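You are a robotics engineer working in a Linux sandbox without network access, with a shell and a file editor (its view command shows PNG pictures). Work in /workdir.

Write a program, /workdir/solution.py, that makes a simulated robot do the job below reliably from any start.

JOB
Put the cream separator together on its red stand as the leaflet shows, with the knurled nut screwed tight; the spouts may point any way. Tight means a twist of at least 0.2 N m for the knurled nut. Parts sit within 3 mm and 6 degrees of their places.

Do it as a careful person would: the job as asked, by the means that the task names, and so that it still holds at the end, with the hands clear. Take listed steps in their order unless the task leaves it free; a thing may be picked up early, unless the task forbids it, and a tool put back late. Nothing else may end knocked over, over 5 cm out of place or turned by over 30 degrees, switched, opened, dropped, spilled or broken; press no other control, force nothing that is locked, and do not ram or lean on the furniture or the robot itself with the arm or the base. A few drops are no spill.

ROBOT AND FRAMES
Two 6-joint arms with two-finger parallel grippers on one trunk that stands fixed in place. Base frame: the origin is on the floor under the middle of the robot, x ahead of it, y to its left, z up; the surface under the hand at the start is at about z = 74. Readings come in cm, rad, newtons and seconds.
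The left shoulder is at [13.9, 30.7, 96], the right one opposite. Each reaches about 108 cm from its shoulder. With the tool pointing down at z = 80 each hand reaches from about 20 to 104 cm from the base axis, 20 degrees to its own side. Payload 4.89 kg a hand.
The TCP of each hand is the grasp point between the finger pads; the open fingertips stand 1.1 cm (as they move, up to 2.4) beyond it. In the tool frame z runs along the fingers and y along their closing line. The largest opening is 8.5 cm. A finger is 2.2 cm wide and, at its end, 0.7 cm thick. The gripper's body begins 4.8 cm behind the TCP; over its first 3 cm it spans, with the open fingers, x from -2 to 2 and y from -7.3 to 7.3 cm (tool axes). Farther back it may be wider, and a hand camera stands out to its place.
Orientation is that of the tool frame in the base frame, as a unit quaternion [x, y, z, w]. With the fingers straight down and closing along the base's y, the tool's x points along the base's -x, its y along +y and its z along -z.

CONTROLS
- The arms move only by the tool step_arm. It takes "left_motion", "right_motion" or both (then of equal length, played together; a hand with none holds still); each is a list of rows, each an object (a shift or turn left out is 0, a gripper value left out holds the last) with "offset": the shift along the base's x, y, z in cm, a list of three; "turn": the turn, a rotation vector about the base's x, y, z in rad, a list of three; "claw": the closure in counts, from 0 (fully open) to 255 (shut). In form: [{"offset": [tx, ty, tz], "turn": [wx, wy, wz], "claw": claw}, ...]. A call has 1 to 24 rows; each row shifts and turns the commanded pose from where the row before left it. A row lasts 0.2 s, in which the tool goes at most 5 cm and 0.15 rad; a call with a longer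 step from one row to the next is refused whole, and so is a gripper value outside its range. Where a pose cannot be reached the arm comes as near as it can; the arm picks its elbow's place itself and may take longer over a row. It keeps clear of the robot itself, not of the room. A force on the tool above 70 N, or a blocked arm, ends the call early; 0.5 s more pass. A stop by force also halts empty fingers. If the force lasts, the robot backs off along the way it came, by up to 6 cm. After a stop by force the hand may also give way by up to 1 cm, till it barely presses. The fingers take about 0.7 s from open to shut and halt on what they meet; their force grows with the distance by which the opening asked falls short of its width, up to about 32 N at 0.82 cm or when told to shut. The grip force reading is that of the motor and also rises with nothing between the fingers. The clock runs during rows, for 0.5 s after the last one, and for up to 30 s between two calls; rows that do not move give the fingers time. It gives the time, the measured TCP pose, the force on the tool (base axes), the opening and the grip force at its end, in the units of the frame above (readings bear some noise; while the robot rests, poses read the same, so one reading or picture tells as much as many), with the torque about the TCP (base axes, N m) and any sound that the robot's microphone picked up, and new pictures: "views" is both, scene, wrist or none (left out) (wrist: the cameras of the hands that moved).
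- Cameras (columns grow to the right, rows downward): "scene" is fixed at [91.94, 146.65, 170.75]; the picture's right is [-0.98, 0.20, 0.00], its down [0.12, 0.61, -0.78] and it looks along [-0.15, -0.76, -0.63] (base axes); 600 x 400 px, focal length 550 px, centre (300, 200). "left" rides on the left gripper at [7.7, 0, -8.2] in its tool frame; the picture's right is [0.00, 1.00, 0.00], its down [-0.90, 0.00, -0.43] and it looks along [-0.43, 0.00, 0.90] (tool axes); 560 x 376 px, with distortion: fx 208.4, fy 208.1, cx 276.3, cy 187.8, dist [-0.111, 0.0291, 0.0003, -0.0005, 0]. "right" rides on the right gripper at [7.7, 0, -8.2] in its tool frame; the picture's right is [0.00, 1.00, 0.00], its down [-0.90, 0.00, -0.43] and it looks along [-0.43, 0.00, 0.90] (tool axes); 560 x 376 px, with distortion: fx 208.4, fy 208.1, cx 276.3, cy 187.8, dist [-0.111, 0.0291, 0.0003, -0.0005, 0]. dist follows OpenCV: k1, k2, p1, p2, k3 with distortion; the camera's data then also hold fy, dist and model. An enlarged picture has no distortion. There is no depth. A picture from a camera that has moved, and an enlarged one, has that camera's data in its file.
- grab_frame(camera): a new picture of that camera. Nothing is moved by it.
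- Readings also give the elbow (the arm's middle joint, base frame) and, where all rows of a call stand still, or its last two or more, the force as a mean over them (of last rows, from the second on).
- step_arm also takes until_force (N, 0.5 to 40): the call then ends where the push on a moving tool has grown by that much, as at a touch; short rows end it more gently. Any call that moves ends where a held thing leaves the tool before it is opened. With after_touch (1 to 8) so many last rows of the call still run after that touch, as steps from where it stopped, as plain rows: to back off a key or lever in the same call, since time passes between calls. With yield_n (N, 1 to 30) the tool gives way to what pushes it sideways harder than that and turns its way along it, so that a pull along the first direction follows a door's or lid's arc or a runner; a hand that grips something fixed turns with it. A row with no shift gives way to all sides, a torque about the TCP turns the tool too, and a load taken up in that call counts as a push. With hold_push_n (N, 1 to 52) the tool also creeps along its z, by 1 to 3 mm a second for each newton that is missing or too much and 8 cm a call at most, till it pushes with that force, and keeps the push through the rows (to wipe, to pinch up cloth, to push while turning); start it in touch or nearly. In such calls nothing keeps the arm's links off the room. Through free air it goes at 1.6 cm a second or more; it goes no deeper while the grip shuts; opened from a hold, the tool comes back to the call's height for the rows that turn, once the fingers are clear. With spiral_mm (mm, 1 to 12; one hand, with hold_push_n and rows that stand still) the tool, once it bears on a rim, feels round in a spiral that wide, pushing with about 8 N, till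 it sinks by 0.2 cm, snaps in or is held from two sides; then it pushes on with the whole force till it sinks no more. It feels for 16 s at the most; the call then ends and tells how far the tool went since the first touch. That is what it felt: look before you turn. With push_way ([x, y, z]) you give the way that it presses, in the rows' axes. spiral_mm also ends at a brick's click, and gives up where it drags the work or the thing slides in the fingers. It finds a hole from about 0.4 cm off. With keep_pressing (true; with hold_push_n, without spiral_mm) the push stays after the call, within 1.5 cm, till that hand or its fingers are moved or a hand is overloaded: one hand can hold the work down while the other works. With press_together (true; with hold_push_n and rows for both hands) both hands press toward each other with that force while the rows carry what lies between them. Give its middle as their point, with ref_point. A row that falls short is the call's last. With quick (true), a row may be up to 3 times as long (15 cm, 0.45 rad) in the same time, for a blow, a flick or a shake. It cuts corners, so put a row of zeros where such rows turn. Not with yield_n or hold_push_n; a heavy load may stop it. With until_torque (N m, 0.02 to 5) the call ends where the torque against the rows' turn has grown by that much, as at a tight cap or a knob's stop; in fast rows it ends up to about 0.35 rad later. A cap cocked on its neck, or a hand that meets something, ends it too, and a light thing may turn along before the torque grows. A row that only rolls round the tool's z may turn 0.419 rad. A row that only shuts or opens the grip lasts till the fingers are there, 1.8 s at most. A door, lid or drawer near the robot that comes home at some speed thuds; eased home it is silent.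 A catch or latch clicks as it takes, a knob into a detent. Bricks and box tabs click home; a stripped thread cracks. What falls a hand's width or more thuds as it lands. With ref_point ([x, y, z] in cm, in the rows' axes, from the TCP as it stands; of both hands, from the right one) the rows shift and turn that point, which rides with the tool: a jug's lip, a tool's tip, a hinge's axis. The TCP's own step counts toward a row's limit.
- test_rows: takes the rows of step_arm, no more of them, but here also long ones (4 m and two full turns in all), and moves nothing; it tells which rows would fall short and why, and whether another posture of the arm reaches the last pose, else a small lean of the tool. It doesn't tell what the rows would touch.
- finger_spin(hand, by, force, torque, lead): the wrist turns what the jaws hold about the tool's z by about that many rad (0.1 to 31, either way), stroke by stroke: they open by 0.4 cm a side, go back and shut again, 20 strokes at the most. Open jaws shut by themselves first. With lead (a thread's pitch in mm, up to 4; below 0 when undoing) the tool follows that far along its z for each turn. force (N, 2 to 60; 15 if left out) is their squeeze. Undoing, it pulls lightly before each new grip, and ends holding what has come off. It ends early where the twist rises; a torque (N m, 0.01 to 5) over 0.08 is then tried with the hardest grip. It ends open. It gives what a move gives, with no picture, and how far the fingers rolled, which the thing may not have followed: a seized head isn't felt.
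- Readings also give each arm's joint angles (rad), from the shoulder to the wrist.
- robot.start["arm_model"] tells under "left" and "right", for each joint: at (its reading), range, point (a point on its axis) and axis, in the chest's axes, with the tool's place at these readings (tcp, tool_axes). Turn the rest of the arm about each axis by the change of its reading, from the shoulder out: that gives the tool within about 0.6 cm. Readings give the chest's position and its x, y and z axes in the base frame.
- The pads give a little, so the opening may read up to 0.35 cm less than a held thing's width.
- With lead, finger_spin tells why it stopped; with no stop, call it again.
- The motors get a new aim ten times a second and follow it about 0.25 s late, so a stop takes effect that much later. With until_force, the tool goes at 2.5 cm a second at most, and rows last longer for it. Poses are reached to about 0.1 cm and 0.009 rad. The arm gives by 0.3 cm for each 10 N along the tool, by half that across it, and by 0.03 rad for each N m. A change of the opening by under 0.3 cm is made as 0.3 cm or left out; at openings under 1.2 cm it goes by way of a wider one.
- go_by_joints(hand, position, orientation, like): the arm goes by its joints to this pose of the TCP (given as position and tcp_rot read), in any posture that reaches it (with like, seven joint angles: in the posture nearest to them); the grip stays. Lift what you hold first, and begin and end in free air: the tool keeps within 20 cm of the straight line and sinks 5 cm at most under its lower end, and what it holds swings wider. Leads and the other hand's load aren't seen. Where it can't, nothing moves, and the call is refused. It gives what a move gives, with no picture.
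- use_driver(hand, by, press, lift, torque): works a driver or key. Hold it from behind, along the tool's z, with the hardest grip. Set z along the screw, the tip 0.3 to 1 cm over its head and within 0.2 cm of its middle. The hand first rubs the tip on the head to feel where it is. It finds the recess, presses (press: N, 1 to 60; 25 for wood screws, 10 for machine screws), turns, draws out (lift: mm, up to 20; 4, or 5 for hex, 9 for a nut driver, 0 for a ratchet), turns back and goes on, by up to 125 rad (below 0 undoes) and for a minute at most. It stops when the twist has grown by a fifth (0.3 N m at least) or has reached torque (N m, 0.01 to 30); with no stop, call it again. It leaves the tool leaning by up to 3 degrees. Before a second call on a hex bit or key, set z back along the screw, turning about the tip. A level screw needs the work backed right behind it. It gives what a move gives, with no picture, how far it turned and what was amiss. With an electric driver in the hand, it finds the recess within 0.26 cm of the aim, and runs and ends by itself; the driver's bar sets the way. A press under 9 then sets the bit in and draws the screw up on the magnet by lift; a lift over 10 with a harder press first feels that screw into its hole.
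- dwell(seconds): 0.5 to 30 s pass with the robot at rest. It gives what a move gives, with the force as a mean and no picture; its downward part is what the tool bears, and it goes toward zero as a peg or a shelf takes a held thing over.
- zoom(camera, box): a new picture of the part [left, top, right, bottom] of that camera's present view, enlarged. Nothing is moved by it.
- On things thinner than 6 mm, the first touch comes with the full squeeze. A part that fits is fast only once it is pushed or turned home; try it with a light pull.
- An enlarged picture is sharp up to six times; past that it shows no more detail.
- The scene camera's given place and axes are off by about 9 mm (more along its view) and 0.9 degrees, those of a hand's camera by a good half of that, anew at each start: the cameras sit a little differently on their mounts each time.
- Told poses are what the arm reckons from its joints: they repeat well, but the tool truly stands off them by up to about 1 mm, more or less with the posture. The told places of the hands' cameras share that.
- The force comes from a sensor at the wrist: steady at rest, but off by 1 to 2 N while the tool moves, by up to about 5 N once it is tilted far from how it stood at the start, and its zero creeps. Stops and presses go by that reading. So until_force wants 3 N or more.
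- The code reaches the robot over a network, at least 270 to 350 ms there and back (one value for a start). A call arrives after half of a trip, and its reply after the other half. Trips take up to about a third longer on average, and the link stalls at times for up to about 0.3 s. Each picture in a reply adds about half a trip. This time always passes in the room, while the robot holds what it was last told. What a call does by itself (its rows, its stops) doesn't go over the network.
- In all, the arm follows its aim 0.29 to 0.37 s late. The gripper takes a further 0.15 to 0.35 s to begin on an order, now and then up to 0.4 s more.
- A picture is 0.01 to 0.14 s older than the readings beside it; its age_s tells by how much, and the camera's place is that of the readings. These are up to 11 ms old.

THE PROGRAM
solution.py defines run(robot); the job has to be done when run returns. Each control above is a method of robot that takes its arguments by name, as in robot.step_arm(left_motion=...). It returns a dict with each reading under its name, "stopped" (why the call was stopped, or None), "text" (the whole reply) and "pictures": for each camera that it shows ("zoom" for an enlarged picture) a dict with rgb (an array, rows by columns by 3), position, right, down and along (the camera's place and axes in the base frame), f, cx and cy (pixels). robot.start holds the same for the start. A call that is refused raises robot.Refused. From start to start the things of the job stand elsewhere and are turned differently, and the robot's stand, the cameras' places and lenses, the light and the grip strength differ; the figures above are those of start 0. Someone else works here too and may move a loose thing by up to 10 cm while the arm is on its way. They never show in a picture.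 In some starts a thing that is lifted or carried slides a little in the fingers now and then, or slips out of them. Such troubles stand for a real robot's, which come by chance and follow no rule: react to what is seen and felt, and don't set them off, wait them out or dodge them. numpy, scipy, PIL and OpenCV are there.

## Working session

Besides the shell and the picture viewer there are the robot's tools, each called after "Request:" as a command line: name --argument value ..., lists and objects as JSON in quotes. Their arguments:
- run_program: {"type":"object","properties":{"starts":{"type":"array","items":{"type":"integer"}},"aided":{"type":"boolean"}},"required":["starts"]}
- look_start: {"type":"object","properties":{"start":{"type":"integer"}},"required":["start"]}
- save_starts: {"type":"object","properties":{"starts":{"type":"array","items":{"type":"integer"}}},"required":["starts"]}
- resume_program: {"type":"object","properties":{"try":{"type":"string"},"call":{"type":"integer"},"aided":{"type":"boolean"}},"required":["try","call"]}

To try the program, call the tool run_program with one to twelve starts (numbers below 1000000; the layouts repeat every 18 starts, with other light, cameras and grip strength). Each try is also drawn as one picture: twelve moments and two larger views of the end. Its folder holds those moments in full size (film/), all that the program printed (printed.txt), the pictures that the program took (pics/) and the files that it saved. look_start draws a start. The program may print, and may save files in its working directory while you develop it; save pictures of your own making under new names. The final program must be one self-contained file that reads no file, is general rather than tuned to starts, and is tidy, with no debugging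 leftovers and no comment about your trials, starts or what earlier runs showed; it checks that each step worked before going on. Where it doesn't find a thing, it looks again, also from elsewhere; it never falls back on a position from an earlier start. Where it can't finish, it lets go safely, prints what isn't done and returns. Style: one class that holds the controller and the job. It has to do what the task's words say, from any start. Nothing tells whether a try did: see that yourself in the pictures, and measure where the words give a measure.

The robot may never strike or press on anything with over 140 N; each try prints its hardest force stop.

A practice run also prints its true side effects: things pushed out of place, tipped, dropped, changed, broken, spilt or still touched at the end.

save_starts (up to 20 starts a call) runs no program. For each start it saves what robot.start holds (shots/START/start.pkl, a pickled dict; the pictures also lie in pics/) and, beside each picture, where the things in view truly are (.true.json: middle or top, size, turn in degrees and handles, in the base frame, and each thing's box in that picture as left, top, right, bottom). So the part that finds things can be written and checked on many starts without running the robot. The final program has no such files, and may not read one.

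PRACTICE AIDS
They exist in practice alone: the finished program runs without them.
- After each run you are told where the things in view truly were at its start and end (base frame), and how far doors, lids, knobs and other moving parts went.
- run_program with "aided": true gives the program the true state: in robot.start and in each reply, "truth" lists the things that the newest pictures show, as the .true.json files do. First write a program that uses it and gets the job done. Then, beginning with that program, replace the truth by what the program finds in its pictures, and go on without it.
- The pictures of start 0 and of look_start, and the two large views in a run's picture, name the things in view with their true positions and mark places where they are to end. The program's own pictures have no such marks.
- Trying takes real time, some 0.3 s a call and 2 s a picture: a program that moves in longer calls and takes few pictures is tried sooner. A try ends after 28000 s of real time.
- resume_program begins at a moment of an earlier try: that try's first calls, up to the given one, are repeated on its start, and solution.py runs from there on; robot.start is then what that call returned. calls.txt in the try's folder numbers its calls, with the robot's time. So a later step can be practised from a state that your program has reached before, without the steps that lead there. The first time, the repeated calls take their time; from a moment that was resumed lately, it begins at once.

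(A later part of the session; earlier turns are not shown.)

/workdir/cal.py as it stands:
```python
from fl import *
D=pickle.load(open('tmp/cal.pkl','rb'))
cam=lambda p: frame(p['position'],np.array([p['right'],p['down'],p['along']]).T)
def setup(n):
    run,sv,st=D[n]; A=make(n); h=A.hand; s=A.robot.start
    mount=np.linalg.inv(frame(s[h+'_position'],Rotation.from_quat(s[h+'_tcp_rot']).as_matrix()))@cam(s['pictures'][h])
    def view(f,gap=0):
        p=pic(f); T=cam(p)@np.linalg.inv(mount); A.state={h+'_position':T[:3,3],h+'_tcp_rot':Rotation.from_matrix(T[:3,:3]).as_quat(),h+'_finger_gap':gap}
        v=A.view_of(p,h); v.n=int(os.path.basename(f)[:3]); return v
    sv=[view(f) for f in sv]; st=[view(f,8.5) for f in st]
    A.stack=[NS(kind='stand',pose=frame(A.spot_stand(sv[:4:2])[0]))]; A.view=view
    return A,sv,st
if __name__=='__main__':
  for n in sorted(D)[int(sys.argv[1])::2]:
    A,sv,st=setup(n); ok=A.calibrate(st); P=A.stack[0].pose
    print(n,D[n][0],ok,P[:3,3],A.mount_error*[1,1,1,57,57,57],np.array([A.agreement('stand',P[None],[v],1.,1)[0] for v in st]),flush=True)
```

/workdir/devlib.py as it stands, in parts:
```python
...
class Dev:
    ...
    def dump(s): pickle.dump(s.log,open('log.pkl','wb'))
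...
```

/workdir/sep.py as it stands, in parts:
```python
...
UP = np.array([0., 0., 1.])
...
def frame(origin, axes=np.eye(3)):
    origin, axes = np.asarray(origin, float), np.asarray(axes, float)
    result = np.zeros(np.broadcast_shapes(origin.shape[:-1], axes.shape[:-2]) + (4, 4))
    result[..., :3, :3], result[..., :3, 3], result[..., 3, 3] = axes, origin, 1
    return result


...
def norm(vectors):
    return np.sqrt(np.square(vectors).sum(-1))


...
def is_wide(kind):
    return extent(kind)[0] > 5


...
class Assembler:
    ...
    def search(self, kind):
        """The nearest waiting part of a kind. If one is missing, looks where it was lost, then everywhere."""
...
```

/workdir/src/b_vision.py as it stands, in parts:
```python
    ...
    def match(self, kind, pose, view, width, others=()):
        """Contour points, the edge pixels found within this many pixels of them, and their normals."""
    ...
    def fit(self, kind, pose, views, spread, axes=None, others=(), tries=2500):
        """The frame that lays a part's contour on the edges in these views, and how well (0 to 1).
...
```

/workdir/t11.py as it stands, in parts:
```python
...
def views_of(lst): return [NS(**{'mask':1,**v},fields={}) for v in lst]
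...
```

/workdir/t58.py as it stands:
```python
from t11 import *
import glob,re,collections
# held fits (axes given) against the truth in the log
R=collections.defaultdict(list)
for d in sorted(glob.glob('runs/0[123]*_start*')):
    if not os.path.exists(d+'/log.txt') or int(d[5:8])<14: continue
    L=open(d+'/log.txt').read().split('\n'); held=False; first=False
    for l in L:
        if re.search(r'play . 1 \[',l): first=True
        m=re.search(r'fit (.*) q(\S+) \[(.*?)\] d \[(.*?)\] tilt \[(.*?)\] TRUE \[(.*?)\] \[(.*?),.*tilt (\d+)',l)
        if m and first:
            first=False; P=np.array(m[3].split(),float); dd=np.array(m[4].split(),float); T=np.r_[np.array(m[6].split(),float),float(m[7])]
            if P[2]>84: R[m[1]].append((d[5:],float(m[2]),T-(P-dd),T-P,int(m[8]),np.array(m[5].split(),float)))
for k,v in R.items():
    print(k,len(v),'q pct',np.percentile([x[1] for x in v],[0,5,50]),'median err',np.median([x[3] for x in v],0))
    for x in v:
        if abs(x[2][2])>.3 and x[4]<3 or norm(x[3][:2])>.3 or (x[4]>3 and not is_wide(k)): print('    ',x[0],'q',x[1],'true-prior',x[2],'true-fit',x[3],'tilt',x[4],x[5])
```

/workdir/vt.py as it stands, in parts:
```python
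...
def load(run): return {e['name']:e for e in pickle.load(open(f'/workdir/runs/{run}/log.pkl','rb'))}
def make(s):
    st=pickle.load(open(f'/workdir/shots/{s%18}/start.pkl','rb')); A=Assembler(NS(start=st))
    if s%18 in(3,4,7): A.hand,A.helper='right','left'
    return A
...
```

```bash
cd /workdir; time python3 t57.py; grep -h -A14 "hover 6.3" runs/030_start1*/log.txt runs/031_start8/log.txt | cut -c1-200 | head -70
```

```text
tank [69.44 32.82 95.03] 0.9362530607723185
goal [69.43 32.8  96.3 ]
tool [ 69.34  32.88 115.53] [-0.  0. -1.]
held [ 69.51  32.76 105.35] [ 69.31  32.92 105.41] 0.6355222287376039 [-1.65 -2.9   0.  ]
tool [ 69.74  32.65 112.8 ] [-0.05  0.03 -1.  ] [-0.86  0.5   0.06] foot [ 69.4   32.78 102.62]
foot [ 69.11  32.92 102.62] 0.3367644878045557 tube [69.43 32.8  96.3 ] 0.7193715710354445
tool [ 70.07  32.57 105.96] [-0.05  0.03 -1.  ] foot [69.52 32.85 95.77]
[69.93 32.62 96.88] 0.5214648527675833 [ 0.23  0.49 -0.  ]
212   442   hover 6.3 [ 0.03 -0.08  6.32] [ 70.33  33.94 113.01]
213   442    fit plug foot q0.06 [ 69.65  32.78 102.61] d [ 0.01  0.01 -0.  ] tilt [ 0.3 -0.1] TRUE [69.5 32.6] [102.7, 112.3] tilt 2 yaw 123.0
213   442    fit tube q0.18 [69.56 32.76 96.29] d [-0.05 -0.08  0.  ] tilt [ 0. -0.] TRUE [69.5 32.8] [95.1, 103.0] tilt 0 yaw -126.0
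215   446   hover 2.2 [-0.02  0.02  2.17] [ 70.28  34.06 108.86]
216   448    play l 19 force=12 [ 70.24  34.09 108.36] F 0.6 -0.8 1.6 T 0.11 0.09 -0.08 gap 1.76 | STOP row 10 (left hand): the force on the tool ch
216   448   lowered True foot over table 23.98 seat 22.30
217   466    play l 4 ush_n=12 _mm=3 ay=[0, 0, -1] [ 70.11  34.21 108.06] F 1.0 -1.7 7.8 T -0.01 0.24 -0.13 gap 1.76 
218   466    fit tap plug q0.53 [69.45 33.1  97.91] d [0.04 0.09 0.24] tilt [ 0.5 -0.1] TRUE [69.4 32.8] [98.0, 107.7] tilt 3 yaw 124.0
220   468    fit tap plug q0.53 [ 69.38  33.17 105.19] d [-0.02 -0.    0.1 ] tilt [0.8 0.1] TRUE [69.3 32.9] [105.3, 114.9] tilt 3 yaw 124.0
225   475   hover 6.3 [0.03 0.01 6.37] [ 70.32  34.01 112.71]
226   475    fit plug foot q0.04 [ 69.62  32.86 102.67] d [-0.02  0.    0.  ] tilt [0.3 0.1] TRUE [69.6 32.6] [102.7, 112.3] tilt 3 yaw 124.0
226   475    fit tube q0.15 [69.55 32.77 96.29] d [-0.05 -0.08  0.  ] tilt [ 0. -0.] TRUE [69.5 32.8] [95.1, 103.0] tilt 0 yaw -126.0
227   478   hover 2.2 [0.01 0.02 2.21] [ 70.3   34.02 108.55]
228   480    play l 19 force=12 [ 70.27  34.05 108.05] F 0.4 -1.0 1.0 T 0.08 0.09 -0.09 gap 1.76 | STOP row 9 (left hand): the force on the tool cha
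228   480   lowered True foot over table 24.01 seat 22.30
229   498    play l 4 ush_n=12 _mm=3 ay=[0, 0, -1] [ 70.45  34.23 107.81] F -0.4 0.8 9.8 T 0.12 0.33 -0.19 gap 1.8 
230   498    fit tap plug q0.54 [69.78 33.14 97.91] d [0.05 0.09 0.14] tilt [0.4 0.2] TRUE [69.6 32.8] [98.0, 107.7] tilt 5 yaw 124.0
232   500    fit tap plug q0.54 [ 69.78  33.1  105.03] d [-0.02  0.06  0.05] tilt [0.7 0.2] TRUE [69.6 32.7] [105.1, 114.8] tilt 5 yaw 124.0
235   504   hover 6.3 [-0.   -0.01  6.31] [ 70.26  33.96 112.45]
236   504    fit plug foot q0.02 [ 69.59  32.8  102.61] d [-0.01 -0.03  0.  ] tilt [0.1 0.1] TRUE [69.4 32.5] [102.6, 112.3] tilt 6 yaw 124.0
236   504    fit tube q0.16 [69.54 32.77 96.29] d [-0.06 -0.08 -0.  ] tilt [ 0. -0.] TRUE [69.5 32.8] [95.1, 103.0] tilt 0 yaw -126.0
237   507   hover 2.2 [-0.02 -0.    2.17] [ 70.24  33.97 108.31]
238   510    play l 19 force=12 [ 70.19  33.99 107.8 ] F 1.0 -0.7 1.4 T 0.12 0.13 -0.12 gap 1.8 | STOP row 9 (left hand): the force on the tool cha
238   510   lowered True foot over table 23.97 seat 22.30
239   527    play l 4 ush_n=12 _mm=3 ay=[0, 0, -1] [ 70.24  33.82 107.66] F -0.2 1.1 7.1 T 0.22 0.15 -0.11 gap 1.8 
240   527    fit tap plug q0.57 [69.49 32.74 97.98] d [-0.02 -0.02  0.16] tilt [0.5 0.4] TRUE [69.4 32.5] [98.0, 107.6] tilt 3 yaw 123.0
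242   530    fit tap plug q0.52 [ 69.41  32.59 105.12] d [-0.04 -0.   -0.04] tilt [0.2 0.6] TRUE [69.4 32.4] [105.2, 114.8] tilt 3 yaw 123.0
247   536   hover 6.3 [ 0.01 -0.03  6.24] [ 70.33  34.02 112.25]
248   536    fit plug foot q-0.04 [ 69.61  32.82 102.53] d [0. 0. 0.] tilt [-0.4  0.2] TRUE [69.5 32.7] [102.7, 112.3] tilt 3 yaw 123.0
248   536    fit tube q0.15 [69.58 32.74 96.29] d [-0.02 -0.11 -0.  ] tilt [ 0. -0.] TRUE [69.5 32.8] [95.1, 103.0] tilt 0 yaw -126.0
250   540   hover 2.2 [ 0.02 -0.01  2.18] [ 70.32  34.03 108.2 ]
251   542    play l 19 force=12 [ 70.34  34.05 107.63] F 0.7 -0.8 1.6 T 0.11 0.11 -0.1 gap 1.8 | STOP row 10 (left hand): the force on the tool ch
251   542   lowered True foot over table 23.92 seat 22.30
252   560    play l 4 ush_n=12 _mm=3 ay=[0, 0, -1] [ 70.26  34.29 107.44] F 2.4 -1.3 7.8 T -0.1 -0.01 -0.06 gap 1.76 
253   560    fit tap plug q0.52 [69.58 33.16 97.92] d [0.01 0.07 0.2 ] tilt [-0.5 -0.3] TRUE [69.4 32.9] [98.0, 107.7] tilt 5 yaw 120.0
255   562    fit tap plug q0.54 [ 69.54  33.26 105.2 ] d [-0.03  0.01  0.06] tilt [ 0.3 -0.2] TRUE [69.4 32.9] [105.3, 114.9] tilt 5 yaw 121.0
258   567   hover 6.3 [0.01 0.02 6.19] [ 70.31  33.99 111.94]
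259   567    fit plug foot q-0.03 [ 69.61  32.87 102.48] d [0. 0. 0.] tilt [-0.2 -0.2] TRUE [69.5 32.5] [102.5, 112.2] tilt 5 yaw 121.0
259   567    fit tube q0.17 [69.57 32.74 96.29] d [-0.03 -0.11  0.  ] tilt [ 0. -0.] TRUE [69.5 32.8] [95.1, 103.0] tilt 0 yaw -126.0
260   569   hover 2.2 [-0.01 -0.02  2.24] [ 70.29  33.95 107.99]
261   572    play l 19 force=12 [ 70.3   33.97 107.45] F 1.0 -0.7 1.6 T 0.13 0.1 -0.13 gap 1.76 | STOP row 10 (left hand): the force on the tool ch
261   572   lowered True foot over table 24.00 seat 22.30
262   589    play l 4 ush_n=12 _mm=3 ay=[0, 0, -1] [ 70.39  33.65 107.28] F 1.6 0.8 9.7 T 0.03 0.11 -0.1 gap 1.76 
263   589    fit tap plug q0.55 [69.7  32.62 97.96] d [-0.03  0.01  0.15] tilt [ 0.2 -0.4] TRUE [69.6 32.4] [98.1, 107.7] tilt 2 yaw 121.0
265   592    fit tap plug q0.54 [ 69.58  32.58 105.1 ] d [0.01 0.03 0.02] tilt [ 0.1 -0.1] TRUE [69.5 32.4] [105.2, 114.8] tilt 3 yaw 122.0
271   599   hover 6.3 [0.07 0.07 6.37] [ 70.42  33.99 111.95]
272   599    fit plug foot q0.03 [ 69.64  32.92 102.66] d [-0.03  0.   -0.  ] tilt [ 0.1 -0.1] TRUE [69.6 32.7] [102.7, 112.3] tilt 3 yaw 122.0
272   599    fit tube q0.16 [69.58 32.76 96.29] d [-0.02 -0.09  0.  ] tilt [ 0. -0.] TRUE [69.5 32.8] [95.1, 103.0] tilt 0 yaw -126.0
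273   602   hover 2.2 [0.01 0.03 2.17] [ 70.36  33.95 107.75]
274   604    play l 19 force=12 [ 70.33  33.96 107.27] F 0.4 -0.6 1.1 T 0.11 0.06 -0.09 gap 1.76 | STOP row 9 (left hand): the force on the tool cha
274   604   lowered True foot over table 23.99 seat 22.30
275   613    play l 4 ush_n=12 _mm=3 ay=[0, 0, -1] [ 70.06  34.08 105.4 ] F 1.1 -0.8 1.4 T 0.11 0.03 -0.09 gap 1.76 | STOP row 4 (left hand): it sank and bears again, 
276   613    fit tap plug q0.55 [69.3  32.73 96.18] d [ 0.01 -0.04  0.03] tilt [-1.8  0.2] TRUE [69.4 32.8] [96.3, 105.9] tilt 3 yaw 123.0
279   623    play l 19 force=38 [ 69.38  32.88 108.17] F 0.1 -2.7 35.1 T -0.15 0.24 0.04 gap 0.0 
281   625    fit tap plug q0.76 [69.52 32.67 96.2 ] d [-0.09 -0.18 -0.09] tilt [-2.4 -0.7] TRUE [69.4 32.8] [96.3, 105.8] tilt 2 yaw 123.0
281   625   inspect tap plug True miss [-0.09 -0.18 -0.09]
281   625 PRINT The separator is put together.
283   629 END
--
254   594   hover 6.3 [ 0.01 -0.01  6.36] [ 69.02  32.02 112.81]
255   594    fit plug foot q0.00 [ 69.72  32.96 102.66] d [0. 0. 0.] tilt [0.1 0.1] TRUE [69.8 33.2] [102.6, 112.1] tilt 1 yaw 121.0
255   594    fit tube q0.85 [69.76 32.94 96.3 ] d [ 0.05 -0.04 -0.  ] tilt [-0. -0.] TRUE [69.6 32.8] [95.1, 103.0] tilt 0 yaw -137.0
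256   596   hover 2.2 [-0.01 -0.02  2.17] [ 69.05  32.   108.62]
257   599    play l 19 force=12 [ 68.95  31.97 108.3 ] F -0.9 -0.3 1.4 T -0.04 -0.07 -0.06 gap 1.76 | STOP row 10 (left hand): the force on the tool ch
257   599   lowered True foot over table 24.15 seat 22.30
258   617    play l 4 ush_n=12 _mm=3 ay=[0, 0, -1] [ 69.02  31.7  107.93] F -1.7 1.6 8.6 T 0.16 -0.1 -0.08 gap 1.76 
259   617    fit tap plug q0.66 [69.86 32.88 97.9 ] d [0.04 0.16 0.11] tilt [-1.8  1.4] TRUE [69.8 33. ] [98.1, 107.6] tilt 1 yaw 122.0
261   619    fit tap plug q0.67 [ 69.79  32.82 104.97] d [ 0.02  0.02 -0.03] tilt [-2.9  1.8] TRUE [69.8 33. ] [105.2, 114.7] tilt 1 yaw 123.0
267   628   hover 6.3 [0.01 0.04 6.28] [ 68.7   31.44 112.57]
268   628    fit plug foot q0.00 [ 69.78  32.98 102.58] d [0. 0. 0.] tilt [-0.3  0.1] TRUE [69.6 32.9] [102.7, 112.4] tilt 4 yaw 123.0
real	0m3.247s
user	0m2.570s
sys	0m0.312s
```

```bash
cd /workdir; python3 t58.py | grep -v "^     0.* tilt [4-9] \[\|tilt 1[0-9] \[" | head -70; sed -n 1,40p t11.py; cat vt.py | head -40
```

```text
bowl bottom 27 q pct [0.68 0.71 0.78] median err [-0.02 -0.06  0.04]
skimming disc 110 q pct [0.13 0.75 0.83] median err [-0.06 -0.05  0.01]
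     014_start3 q 0.4 true-prior [-0.   -0.01 -2.46] true-fit [-0.02  0.1  -2.36] tilt 141 [ 1.3 -1.6]
     014_start5 q 0.38 true-prior [-0.15  0.22 -3.49] true-fit [-0.4   0.57 -3.56] tilt 122 [4.8 7.1]
     014_start5 q 0.81 true-prior [-0.01  0.04 -1.46] true-fit [-0.02  0.   -1.43] tilt 32 [ 4.2 -3.6]
     014_start5 q 0.75 true-prior [-0.12 -0.01 -1.41] true-fit [-0.11  0.04 -1.39] tilt 31 [ 1.  -3.4]
     014_start8 q 0.13 true-prior [ -2.78 -23.42 -20.3 ] true-fit [ -3.51 -23.22 -20.43] tilt 65 [1.6 5.5]
     022_start14 q 0.84 true-prior [-21.31 -16.04 -12.43] true-fit [-21.33 -16.04 -12.41] tilt 0 [-0.4  0.1]
     022_start14 q 0.76 true-prior [-21.27 -16.17 -12.49] true-fit [-21.36 -16.15 -12.5 ] tilt 0 [-0.7 -0. ]
     022_start14 q 0.82 true-prior [-21.35 -15.98 -12.53] true-fit [-21.38 -15.97 -12.44] tilt 0 [-0.4  0.4]
     022_start2 q 0.82 true-prior [-0.07 -0.03 -9.87] true-fit [-0.11  0.08 -9.84] tilt 0 [-0.2 -0. ]
     022_start2 q 0.84 true-prior [-0.02  0.04 -9.84] true-fit [-0.12  0.02 -9.85] tilt 0 [ 1.2 -0.3]
     022_start3 q 0.86 true-prior [ -0.04   0.12 -10.32] true-fit [ -0.12   0.14 -10.28] tilt 0 [-0.4 -1.5]
     022_start3 q 0.84 true-prior [  0.     0.18 -10.3 ] true-fit [ -0.07   0.24 -10.21] tilt 0 [-1. -1.]
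necked disc 56 q pct [0.41 0.78 0.83] median err [-0.02 -0.07  0.  ]
     014_start0 q 0.41 true-prior [ 0.2   0.04 -0.87] true-fit [ 0.1  -0.06 -0.73] tilt 1 [-0.7 -3.7]
     022_start14 q 0.82 true-prior [-32.41 -28.98 -17.76] true-fit [-32.37 -29.04 -17.76] tilt 0 [0.4 0.8]
     022_start14 q 0.85 true-prior [-32.33 -28.97 -17.78] true-fit [-32.31 -28.99 -17.66] tilt 0 [-0.   0.8]
     022_start14 q 0.83 true-prior [-32.37 -28.93 -17.76] true-fit [-32.29 -28.95 -17.76] tilt 0 [-0.   0.9]
     022_start14 q 0.8 true-prior [-32.37 -28.89 -17.71] true-fit [-32.39 -28.98 -17.66] tilt 0 [0.2 0.3]
     022_start14 q 0.84 true-prior [-32.44 -28.87 -17.8 ] true-fit [-32.43 -28.95 -17.69] tilt 0 [0.4 0.6]
     022_start14 q 0.73 true-prior [-32.38 -29.   -17.77] true-fit [-32.35 -29.06 -17.67] tilt 0 [0.3 0.8]
     022_start14 q 0.81 true-prior [-32.35 -28.95 -17.87] true-fit [-32.33 -28.97 -17.85] tilt 0 [0.1 0.3]
     022_start3 q 0.84 true-prior [-41.75   4.89 -17.83] true-fit [-41.72   5.11 -17.74] tilt 0 [-0.   0.3]
     022_start3 q 0.84 true-prior [-41.81   5.   -17.8 ] true-fit [-41.9    5.06 -17.79] tilt 0 [ 0.4 -0.3]
     022_start3 q 0.85 true-prior [-41.78   5.   -17.85] true-fit [-41.82   5.03 -17.81] tilt 0 [ 0.3 -0.3]
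     022_start3 q 0.79 true-prior [-41.81   5.03 -17.82] true-fit [-41.76   5.2  -17.84] tilt 0 [0.3 0.4]
     022_start3 q 0.84 true-prior [-41.81   4.99 -17.9 ] true-fit [-41.97   5.08 -17.76] tilt 0 [ 0.9 -0.2]
     022_start3 q 0.84 true-prior [-41.78   5.   -17.86] true-fit [-41.83   5.01 -17.8 ] tilt 0 [ 0.5 -0.1]
     022_start3 q 0.8 true-prior [-41.7    4.95 -17.88] true-fit [-41.68   5.02 -17.83] tilt 0 [0.1 0.8]
bowl hood 29 q pct [0.71 0.74 0.85] median err [-0.11 -0.06  0.08]
     014_start0 q 0.8 true-prior [-0.04  0.14  0.32] true-fit [-0.1  -0.02  0.16] tilt 1 [0.1 0.4]
     030_start15 q 0.92 true-prior [ 0.    0.03 -0.05] true-fit [-0.32 -0.18 -0.08] tilt 3 [ 1.1 -2.9]
knurled nut 22 q pct [0.44 0.45 0.6 ] median err [-0.1  -0.02  0.09]
     014_start5 q 0.58 true-prior [0.   0.07 0.09] true-fit [-0.15  0.06  0.08] tilt 180 [-1.4 -1.7]
     014_start8 q 0.55 true-prior [-0.    0.04  0.03] true-fit [-0.07  0.03  0.1 ] tilt 180 [ 0.3 -0.1]
     014_start8 q 0.47 true-prior [-0.13  0.05 -0.31] true-fit [-0.14  0.05 -0.13] tilt 174 [1.9 2.8]
     014_start8 q 0.48 true-prior [-0.18  0.01 -0.28] true-fit [-0.24 -0.01 -0.17] tilt 170 [0.3 3.1]
     014_start8 q 0.69 true-prior [-0.1  -0.02  0.15] true-fit [-0.2  -0.04  0.22] tilt 179 [-0.4 -0.9]
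     014_start8 q 0.57 true-prior [-0.13 -0.02 -0.02] true-fit [-0.1   0.   -0.08] tilt 178 [-0.7 -0.3]
     014_start8 q 0.61 true-prior [-0.2   0.    0.08] true-fit [-0.18  0.04  0.01] tilt 179 [ 0.3 -0.5]
     029_start13 q 0.45 true-prior [-0.15 -0.06 -0.01] true-fit [-0.1   0.06  0.04] tilt 180 [-2.  -0.2]
     029_start13 q 0.6 true-prior [-0.14 -0.08 -0.04] true-fit [-0.17 -0.09  0.05] tilt 180 [0.4 0. ]
     029_start17 q 0.49 true-prior [0.   0.03 0.08] true-fit [-0.12  0.11  0.14] tilt 180 [0.1 0.1]
     029_start4 q 0.68 true-prior [ 0.   -0.03  0.01] true-fit [-0.16 -0.11  0.15] tilt 180 [-0.3 -0.3]
     029_start9 q 0.55 true-prior [ 0.04 -0.07  0.05] true-fit [-0.07 -0.03  0.06] tilt 180 [-1.1 -1. ]
     030_start13 q 0.55 true-prior [-0.04  0.05  0.15] true-fit [0.   0.   0.14] tilt 179 [ 0.1 -0.4]
     030_start15 q 0.44 true-prior [-0.01 -0.12 -0.13] true-fit [-0.09 -0.06 -0.04] tilt 178 [-0.5 -0.9]
rubber ring 12 q pct [0.78 0.78 0.85] median err [-0.02 -0.03 -0.05]
     022_start5 q 0.89 true-prior [-0.29 -0.11 -0.21] true-fit [ 0.02 -0.02 -0.55] tilt 174 [-3.7 -1.3]
skim milk spout 41 q pct [0.65 0.85 0.89] median err [-0.32  0.31 -1.15]
cream spout 41 q pct [0.78 0.81 0.86] median err [-0.06 -0.04 -0.28]
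     029_start3 q 0.78 true-prior [-0.07  0.07 -0.22] true-fit [-0.11  0.28 -0.4 ] tilt 2 [-2.4  0.4]
float chamber 39 q pct [0.81 0.84 0.89] median err [-0.13  0.04 -0.13]
     029_start8 q 0.9 true-prior [-0.06  0.07 -0.25] true-fit [-0.32  0.07 -0.13] tilt 2 [-1.8 -1.1]
     030_start8 q 0.9 true-prior [-0.02 -0.01 -0.46] true-fit [-0.29  0.1  -0.31] tilt 3 [-2.8 -2. ]
     031_start4 q 0.9 true-prior [0.07 0.02 0.01] true-fit [-0.3  -0.06 -0.18] tilt 3 [-2.6 -1. ]
milk tank 38 q pct [0.73 0.76 0.86] median err [-0.09 -0.04 -0.02]
     014_start11 q 0.82 true-prior [ 0.6  -0.26 -0.59] true-fit [ 0.13 -0.1  -0.25] tilt 2 [-1.2  1.7]
     014_start12 q 0.85 true-prior [-0.57  0.12 -0.35] true-fit [-0.18  0.08 -0.06] tilt 1 [ 0.8 -0.7]
     014_start13 q 0.76 true-prior [-0.81  0.18 -0.37] true-fit [-0.23  0.07 -0.02] tilt 1 [-0.1  0.4]
     021_start41 q 0.85 true-prior [ 0.45  0.68 -0.42] true-fit [ 0.    0.1  -0.19] tilt 1 [-0.8  1.9]
     021_start47 q 0.89 true-prior [ 0.48 -0.48 -0.53] true-fit [ 0.09 -0.09 -0.23] tilt 1 [0.5 1.3]
     023_start11 q 0.73 true-prior [ 0.13  0.47 -0.44] true-fit [ 0.14  0.06 -0.08] tilt 1 [-0.   1.7]
     023_start14 q 0.87 true-prior [-0.75 -0.57 -0.32] true-fit [-0.22 -0.17 -0.03] tilt 0 [-0.6  0.2]
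     030_start2 q 0.82 true-prior [-0.56 -0.24 -0.1 ] true-fit [-0.26 -0.23  0.1 ] tilt 0 [ 0.4 -0.2]
     030_start7 q 0.91 true-prior [-0.57 -0.25 -0.77] true-fit [ 0.01 -0.04 -0.31] tilt 2 [0.7 1.6]
     031_start0 q 0.88 true-prior [ 0.33 -0.48 -0.34] true-fit [-0.03 -0.06 -0.13] tilt 1 [0.2 0.8]
     031_start8 q 0.8 true-prior [-0.42 -0.05 -0.37] true-fit [-0.15 -0.01  0.08] tilt 0 [-1.3 -0.6]
tap plug 29 q pct [-0.08 -0.07  0.71] median err [0.01 0.   0.03]
from vt import *
import os,warnings; warnings.simplefilter("ignore")
np.set_printoptions(precision=2,suppress=True,linewidth=200)
def restore(n,run,state):
    A=make(n); vars(A).update({k:v for k,v in pickle.load(open(f'runs/{run}_start{n}/{state}','rb')).items()}); return A
def views_of(lst): return [NS(**{'mask':1,**v},fields={}) for v in lst]
if __name__=='__main__':
  import glob
  for n in (0,1,5,8):
    A=restore(n,'010',os.path.basename(sorted(glob.glob(f'runs/010_start{n}/state*'))[0])); S=pickle.load(open(f'runs/010_start{n}/seen.pkl','rb')); V_=views_of(S[0])
    print('start',n,len(V_))
    for kind,p,a in truth(n):
        foot=np.array(p,float)
        near=sorted((v for v in V_ if A.in_sight(v,foot[None]+UP*extent(kind)[1])[0]),key=lambda v:norm(A.eye(v)[:2,3]-foot[:2])/v.focal[0])[:3]
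        pose,q=A.fit(kind,frame(foot),near,(.3,.3,0,0,0,0),tries=60)
        r,h,t=TINTS[kind]; ang=np.arange(24)*np.pi/12; around=np.r_[pose[:2,3],74]+circle(extent(kind)[0]+2,0,ang)
        f=[np.nanmedian(A.colours(v,carry(pose,circle(r,h,ang)),[(kind,pose)]),0)-np.nanmedian(A.colours(v,around,[(kind,pose)]),0) for v in near]
        print(f'  {kind:16s} q{q:.2f} tint {A.tint_match(kind,pose,near):.2f}',np.nanmean(f,0),t,len(near))
import sys,pickle,json,time,importlib,numpy as np,cv2
from types import SimpleNamespace as NS
src=''.join(open('/workdir/src/'+f).read() for f in sorted(__import__('os').listdir('/workdir/src')) if f.endswith('.py'))
if open('/workdir/sep.py').read()!=src: open('/workdir/sep.py','w').write(src)
import sep; from sep import *
def load(run): return {e['name']:e for e in pickle.load(open(f'/workdir/runs/{run}/log.pkl','rb'))}
def make(s):
    st=pickle.load(open(f'/workdir/shots/{s%18}/start.pkl','rb')); A=Assembler(NS(start=st))
    if s%18 in(3,4,7): A.hand,A.helper='right','left'
    return A
def truth(s):
    T={}
    for c in('left','right','scene'):
        for t in json.load(open(f'/workdir/shots/{s%18}/pics/000_{c}.true.json'))['things']:
            p=np.array([*t['centre'][:2],t['foot_top_z'][0]]); a=np.radians(t['yaw'])
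            if 'spout' in t['name']: p[:2]-=(t['size'][0]-11.15)/2*np.array([np.cos(a),np.sin(a)])
            T[t['name'],tuple(t['centre'])]=(t['name'],p,a)
    return list(T.values())
def V(A,e): A.state=e['st']; return A.view_of(e['pic'],e['hand'])
def overlay(A,v,bodies,sc=1.5):
    im=cv2.resize(v.rgb[:,:,::-1].copy(),None,fx=sc,fy=sc,interpolation=cv2.INTER_CUBIC)
    for i,(k,P) in enumerate(bodies):
        pts,_=A.contour(k,P,v,bodies[:i]+bodies[i+1:])
        for u in A.project(v,carry(P,pts)): cv2.circle(im,tuple(np.round((u+.5)*sc-.5).astype(int).tolist()),1,(0,255,0),-1)
    return im
def sheet(ims,cols,name='/workdir/tmp/a.png'):
    h=max(i.shape[0] for i in ims); w=max(i.shape[1] for i in ims); out=np.zeros((h*-(-len(ims)//cols),w*cols,3),np.uint8)
    for n,i in enumerate(ims): out[n//cols*h:n//cols*h+i.shape[0],n%cols*w:n%cols*w+i.shape[1]]=i
    cv2.imwrite(name,out)
np.set_printoptions(precision=2,suppress=True,linewidth=170)
```

```bash
cd /workdir; cat > t59.py <<'E'
from t11 import *
import glob,re,collections
C=[]
for d in sorted(glob.glob('runs/0[123]*_start*')):
    if not os.path.exists(d+'/fits.pkl') or int(d[5:8])<21: continue
    L=open(d+'/log.txt').read().split('\n'); F=pickle.load(open(d+'/fits.pkl','rb')); fl=[l for l in L if re.match(r'\s*\d+\s+\d+\s+fit ',l)]
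    if len(fl)!=len(F): print('skip',d,len(fl),len(F)); continue
    it=iter(F); first=False
    for l in L:
        if re.search(r'play . 1 \[',l): first=True
        if not re.match(r'\s*\d+\s+\d+\s+fit ',l): continue
        f=next(it); m=re.search(r'TRUE \[(.*?)\] \[(.*?),.*tilt (\d+)',l)
        if m and first and f['axes'] is not None and not is_wide(f['kind']) and f['kind']!='rubber ring':
            T=np.r_[np.array(m[1].split(),float),float(m[2])]
            if f['P'][2,3]>84 and norm(T-f['P'][:3,3])<1.5 and (int(m[3])<8 or int(m[3])>172): C.append(dict(f,run=d[5:],T=T,tilt=int(m[3])))
        first=False
print(collections.Counter(c['kind'] for c in C)); pickle.dump(C,open('tmp/held.pkl','wb'))
E
time python3 t59.py
```

```text
Counter({'skimming disc': 83, 'float': 31, 'necked disc': 26, 'tap plug': 21, 'bowl bottom': 20, 'knurled nut': 10, 'bowl hood': 9})
real	0m7.461s
user	0m0.905s
sys	0m1.445s
```

```bash
cd /workdir; cat > t60.py <<'E'
from t11 import *
import collections
C=pickle.load(open('tmp/held.pkl','rb')); part=int(sys.argv[1])
def new(A,kind,pose,pinch,views):
    fits=[A.fit(kind,pose,views,(.25,.06,.1,.015,.05,.02),pinch)]
    for s in (-.45,-.9,-1.35,.6,1.2,1.8,2.4):
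        fits.append(A.fit(kind,frame(s*UP)@pose,views,(.1,.06,.2,.015,.02,.02),pinch,tries=600))
    return fits
out=[]; cnt=collections.Counter()
for c in C:
    cnt[c['kind']]+=1
    if c['kind']=='skimming disc' and cnt[c['kind']]%8 or c['kind'] in('necked disc','bowl bottom') and cnt[c['kind']]%3: continue
    if cnt[c['kind']]//(8 if 'skimming' in c['kind'] else 3 if c['kind'] in('necked disc','bowl bottom') else 1)%2!=part: continue
    n=int(c['run'].split('start')[1]); A=make(n); A.mount_error=c['cal']; v=views_of(c['views'])
    for slide in (0,-.7,1.5):
        pose=frame(-slide*UP)@c['pose']
        fits=new(A,c['kind'],pose,c['axes'],v)
        out.append(dict(kind=c['kind'],run=c['run'],slide=slide,true=c['T']-pose[:3,3],q=np.array([f[1] for f in fits]),err=np.array([c['T']-f[0][:3,3] for f in fits]),dz=np.array([f[0][2,3]-pose[2,3] for f in fits])))
pickle.dump(out,open(f'tmp/held{part}.pkl','wb'))
E
export OMP_NUM_THREADS=1 OPENBLAS_NUM_THREADS=1; time (python3 t60.py 0 & python3 t60.py 1; wait)
cat > t61.py <<'E'
import pickle,numpy as np
np.set_printoptions(precision=2,suppress=True,linewidth=200)
O=pickle.load(open('tmp/held0.pkl','rb'))+pickle.load(open('tmp/held1.pkl','rb'))
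for k in sorted({o['kind'] for o in O}):
  for s in (0,-.7,1.5):
    R=[o for o in O if o['kind']==k and o['slide']==s]; line=f'{k:14s} {s:4} n{len(R):2d}'
    for pen in (9,.06,.03,0):
        E=np.array([o['err'][np.argmax(o['q']-pen*(np.arange(len(o['q']))>0))] for o in R])
        line+=f' | pen{pen}: z {np.abs(E[:,2]).mean():.2f}/{np.abs(E[:,2]).max():.2f} xy {np.hypot(*E.T[:2]).mean():.2f}/{np.hypot(*E.T[:2]).max():.2f}'
    print(line)
E
python3 t61.py
```

```text
bowl bottom       0 n 6 | pen9: z 0.04/0.11 xy 0.06/0.11 | pen0.06: z 0.04/0.11 xy 0.06/0.11 | pen0.03: z 0.04/0.11 xy 0.06/0.11 | pen0: z 0.04/0.11 xy 0.06/0.11
bowl bottom    -0.7 n 6 | pen9: z 0.54/0.63 xy 0.12/0.20 | pen0.06: z 0.07/0.15 xy 0.06/0.09 | pen0.03: z 0.07/0.15 xy 0.06/0.09 | pen0: z 0.07/0.15 xy 0.06/0.09
bowl bottom     1.5 n 6 | pen9: z 1.49/1.59 xy 0.32/0.39 | pen0.06: z 0.05/0.15 xy 0.07/0.11 | pen0.03: z 0.05/0.15 xy 0.07/0.11 | pen0: z 0.05/0.15 xy 0.07/0.11
bowl hood         0 n 9 | pen9: z 0.07/0.17 xy 0.15/0.36 | pen0.06: z 0.07/0.17 xy 0.15/0.36 | pen0.03: z 0.07/0.17 xy 0.15/0.36 | pen0: z 0.10/0.17 xy 0.16/0.36
bowl hood      -0.7 n 9 | pen9: z 0.21/0.62 xy 0.18/0.44 | pen0.06: z 0.07/0.18 xy 0.15/0.36 | pen0.03: z 0.08/0.18 xy 0.15/0.36 | pen0: z 0.08/0.18 xy 0.15/0.36
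bowl hood       1.5 n 9 | pen9: z 1.36/1.46 xy 0.42/0.69 | pen0.06: z 0.09/0.19 xy 0.15/0.36 | pen0.03: z 0.09/0.19 xy 0.15/0.36 | pen0: z 0.09/0.19 xy 0.15/0.36
float             0 n31 | pen9: z 0.11/0.50 xy 0.14/0.32 | pen0.06: z 0.11/0.38 xy 0.15/0.32 | pen0.03: z 0.15/0.38 xy 0.17/0.39 | pen0: z 0.18/0.38 xy 0.18/0.39
float          -0.7 n31 | pen9: z 0.53/1.23 xy 0.10/0.23 | pen0.06: z 0.25/0.57 xy 0.16/0.36 | pen0.03: z 0.18/0.57 xy 0.16/0.36 | pen0: z 0.16/0.38 xy 0.17/0.36
float           1.5 n31 | pen9: z 1.36/1.57 xy 0.52/1.42 | pen0.06: z 0.24/1.27 xy 0.20/0.46 | pen0.03: z 0.21/0.46 xy 0.18/0.38 | pen0: z 0.21/0.46 xy 0.18/0.38
knurled nut       0 n10 | pen9: z 0.08/0.14 xy 0.11/0.19 | pen0.06: z 0.09/0.14 xy 0.12/0.19 | pen0.03: z 0.14/0.24 xy 0.14/0.22 | pen0: z 0.16/0.24 xy 0.15/0.26
knurled nut    -0.7 n10 | pen9: z 0.46/0.66 xy 0.49/0.67 | pen0.06: z 0.15/0.23 xy 0.14/0.24 | pen0.03: z 0.15/0.23 xy 0.14/0.24 | pen0: z 0.15/0.23 xy 0.14/0.24
knurled nut     1.5 n10 | pen9: z 1.37/1.58 xy 0.98/1.23 | pen0.06: z 0.14/0.22 xy 0.13/0.23 | pen0.03: z 0.14/0.22 xy 0.13/0.23 | pen0: z 0.14/0.22 xy 0.13/0.23
necked disc       0 n 8 | pen9: z 0.04/0.09 xy 0.09/0.11 | pen0.06: z 0.04/0.09 xy 0.09/0.11 | pen0.03: z 0.04/0.09 xy 0.09/0.11 | pen0: z 0.06/0.13 xy 0.09/0.18
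necked disc    -0.7 n 8 | pen9: z 0.36/0.73 xy 0.13/0.29 | pen0.06: z 0.05/0.11 xy 0.09/0.14 | pen0.03: z 0.05/0.11 xy 0.09/0.14 | pen0: z 0.06/0.11 xy 0.09/0.14
necked disc     1.5 n 8 | pen9: z 1.24/1.43 xy 0.52/1.39 | pen0.06: z 0.06/0.13 xy 0.09/0.18 | pen0.03: z 0.06/0.13 xy 0.09/0.18 | pen0: z 0.06/0.13 xy 0.09/0.18
skimming disc     0 n10 | pen9: z 0.03/0.09 xy 0.13/0.20 | pen0.06: z 0.03/0.09 xy 0.13/0.20 | pen0.03: z 0.03/0.09 xy 0.13/0.20 | pen0: z 0.03/0.09 xy 0.13/0.20
skimming disc  -0.7 n10 | pen9: z 0.35/0.51 xy 0.14/0.31 | pen0.06: z 0.03/0.09 xy 0.13/0.19 | pen0.03: z 0.03/0.09 xy 0.13/0.19 | pen0: z 0.03/0.09 xy 0.13/0.19
skimming disc   1.5 n10 | pen9: z 1.26/1.54 xy 0.81/1.33 | pen0.06: z 0.03/0.09 xy 0.13/0.19 | pen0.03: z 0.03/0.09 xy 0.13/0.19 | pen0: z 0.03/0.09 xy 0.13/0.19
tap plug          0 n21 | pen9: z 0.08/0.57 xy 0.12/0.25 | pen0.06: z 0.06/0.19 xy 0.11/0.25 | pen0.03: z 0.06/0.19 xy 0.11/0.25 | pen0: z 0.07/0.19 xy 0.10/0.25
tap plug       -0.7 n21 | pen9: z 0.54/1.24 xy 0.12/0.40 | pen0.06: z 0.07/0.16 xy 0.10/0.24 | pen0.03: z 0.07/0.16 xy 0.10/0.24 | pen0: z 0.07/0.16 xy 0.10/0.24
tap plug        1.5 n21 | pen9: z 1.47/1.79 xy 0.20/0.71 | pen0.06: z 0.07/0.16 xy 0.10/0.24 | pen0.03: z 0.07/0.16 xy 0.10/0.24 | pen0: z 0.07/0.16 xy 0.10/0.24
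real	1m1.179s
user	1m46.726s
sys	0m1.458s
```

```bash
cd /workdir; for d in runs/02[0-9]_start* runs/031_start*; do [ -f $d/log.txt ] && grep -h -A6 "hover 2.2" $d/log.txt | grep -v "hover\|^--" | cut -c1-150 | awk -v d=${d#runs/} '/lowered/{printf "%s low %s ", d, $8} /ush_n/{printf "SPIRAL "} /fit tap plug/{ if(!f){sub(/.*fit tap plug/,""); print; f=1} } /force=12/{f=0}'; done | head -60
```

```text
021_start12 low 22.24  q0.63 [69.68 32.85 96.21] d [ 0.02 -0.08 -0.02] tilt [-0.6 -0.1] TRUE [69.6 32.9] [96.3, 105.8] tilt 0 yaw -132.0
021_start27 low 23.57  q0.68 [69.52 32.97 97.55] d [ 0.04  0.03 -0.02] tilt [ 0.4 -0.2] TRUE [69.5 32.8] [97.6, 107.1] tilt 1 yaw -155.0
021_start36 low 22.89  q0.66 [69.54 32.86 96.86] d [-0.13  0.09 -0.03] tilt [0.4 0.6] TRUE [69.7 32.8] [97.0, 106.5] tilt 0 yaw -109.0
021_start38 low 23.64  q0.67 [69.57 32.77 97.72] d [-0.1   0.01  0.07] tilt [-0.3  0.1] TRUE [69.5 32.8] [97.7, 107.3] tilt 1 yaw -166.0
021_start41 low 23.75 SPIRAL  q0.73 [69.75 32.73 97.32] d [ 0.21 -0.1   0.1 ] tilt [-1.  -1.1] TRUE [69.6 32.9] [97.4, 106.9] tilt 2 yaw -101.0
021_start42 low 23.66  q0.75 [69.63 32.87 97.63] d [ 0.04 -0.03 -0.03] tilt [-0.1 -0.2] TRUE [69.6 32.8] [97.7, 107.2] tilt 1 yaw -148.0
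021_start44 low 23.58  q0.69 [69.65 32.78 97.56] d [-0.02  0.02 -0.03] tilt [-0.5 -0.4] TRUE [69.6 32.9] [97.6, 107.1] tilt 0 yaw -121.0
021_start45 low 22.34  q0.64 [69.59 32.8  96.31] d [-0.06 -0.02 -0.05] tilt [ 0.4 -0.1] TRUE [69.7 32.8] [96.3, 105.8] tilt 1 yaw -155.0
021_start46 low 22.98  q0.70 [69.82 32.92 96.97] d [-0.    0.03 -0.  ] tilt [-0.  -0.1] TRUE [69.7 32.9] [97.0, 106.6] tilt 1 yaw -171.0
021_start47 low 23.69  q0.70 [69.53 32.96 97.7 ] d [-0.02  0.01  0.  ] tilt [0.  0.2] TRUE [69.6 32.9] [97.7, 107.3] tilt 1 yaw -173.0
021_start49 low 23.06  q0.71 [69.64 32.73 97.03] d [-0.03 -0.07 -0.02] tilt [-0.3  0.4] TRUE [69.7 32.9] [97.1, 106.6] tilt 0 yaw -139.0
022_start11 low 22.27  q0.66 [69.57 32.9  96.29] d [ 0.01 -0.01  0.01] tilt [ 0.5 -0.2] TRUE [69.6 32.8] [96.3, 105.9] tilt 1 yaw 171.0
029_start16 low 22.16  q0.69 [69.53 33.02 96.16] d [0.04 0.05 0.  ] tilt [ 0.  -0.2] TRUE [69.6 33. ] [96.3, 105.8] tilt 0 yaw 154.0
029_start5 low 23.93 SPIRAL  q0.65 [70.13 33.01 97.92] d [0.39 0.1  0.23] tilt [ 0.9 -1.3] TRUE [69.9 33.1] [98.1, 107.6] tilt 2 yaw 63.0
029_start5 low 23.98 SPIRAL  q0.60 [69.63 32.72 96.72] d [ 0.03 -0.01  0.13] tilt [-0.9  1. ] TRUE [69.7 32.9] [96.8, 106.4] tilt 2 yaw 64.0
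031_start0 low 22.27  q0.42 [69.84 32.64 96.25] d [ 0.08 -0.13 -0.02] tilt [-0.5 -0.7] TRUE [69.7 32.7] [96.3, 105.8] tilt 2 yaw 130.0
031_start12 low 22.85  q0.44 [70.26 32.27 96.82] d [ 0.48 -0.51 -0.02] tilt [-2.8 -2.9] TRUE [69.8 32.7] [96.2, 105.9] tilt 5 yaw -157.0
031_start2 low 24.09 SPIRAL  q0.78 [69.47 32.75 98.08] d [-0.22 -0.12  0.22] tilt [0.9 1.4] TRUE [69.8 33. ] [98.1, 107.6] tilt 2 yaw 106.0
031_start2 low 24.12 SPIRAL  q0.77 [69.47 32.55 98.12] d [ 0.08 -0.05  0.19] tilt [-1.1 -0.5] TRUE [69.7 33. ] [98.1, 107.6] tilt 2 yaw 105.0
031_start2 low 22.91  q0.80 [69.66 32.93 96.9 ] d [ 0.14  0.16 -0.03] tilt [-0.1 -0.6] TRUE [69.5 32.7] [96.8, 106.3] tilt 1 yaw 106.0
031_start8 low 24.15 SPIRAL  q0.66 [69.86 32.88 97.9 ] d [0.04 0.16 0.11] tilt [-1.8  1.4] TRUE [69.8 33. ] [98.1, 107.6] tilt 1 yaw 122.0
031_start8 low 23.84  q0.68 [69.73 32.99 97.9 ] d [0.06 0.03 0.06] tilt [-0.2 -0.3] TRUE [69.5 32.9] [98.0, 107.6] tilt 4 yaw 123.0
031_start8 low 23.87 SPIRAL  q0.61 [69.93 32.91 97.86] d [ 0.12 -0.09  0.19] tilt [-1.1 -0.9] TRUE [69.7 32.9] [98.0, 107.6] tilt 4 yaw 122.0
031_start8 low 23.49  q0.56 [69.69 32.69 97.53] d [-0.13 -0.19  0.04] tilt [-0.   0.2] TRUE [69.6 32.7] [97.6, 107.3] tilt 3 yaw 121.0
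```

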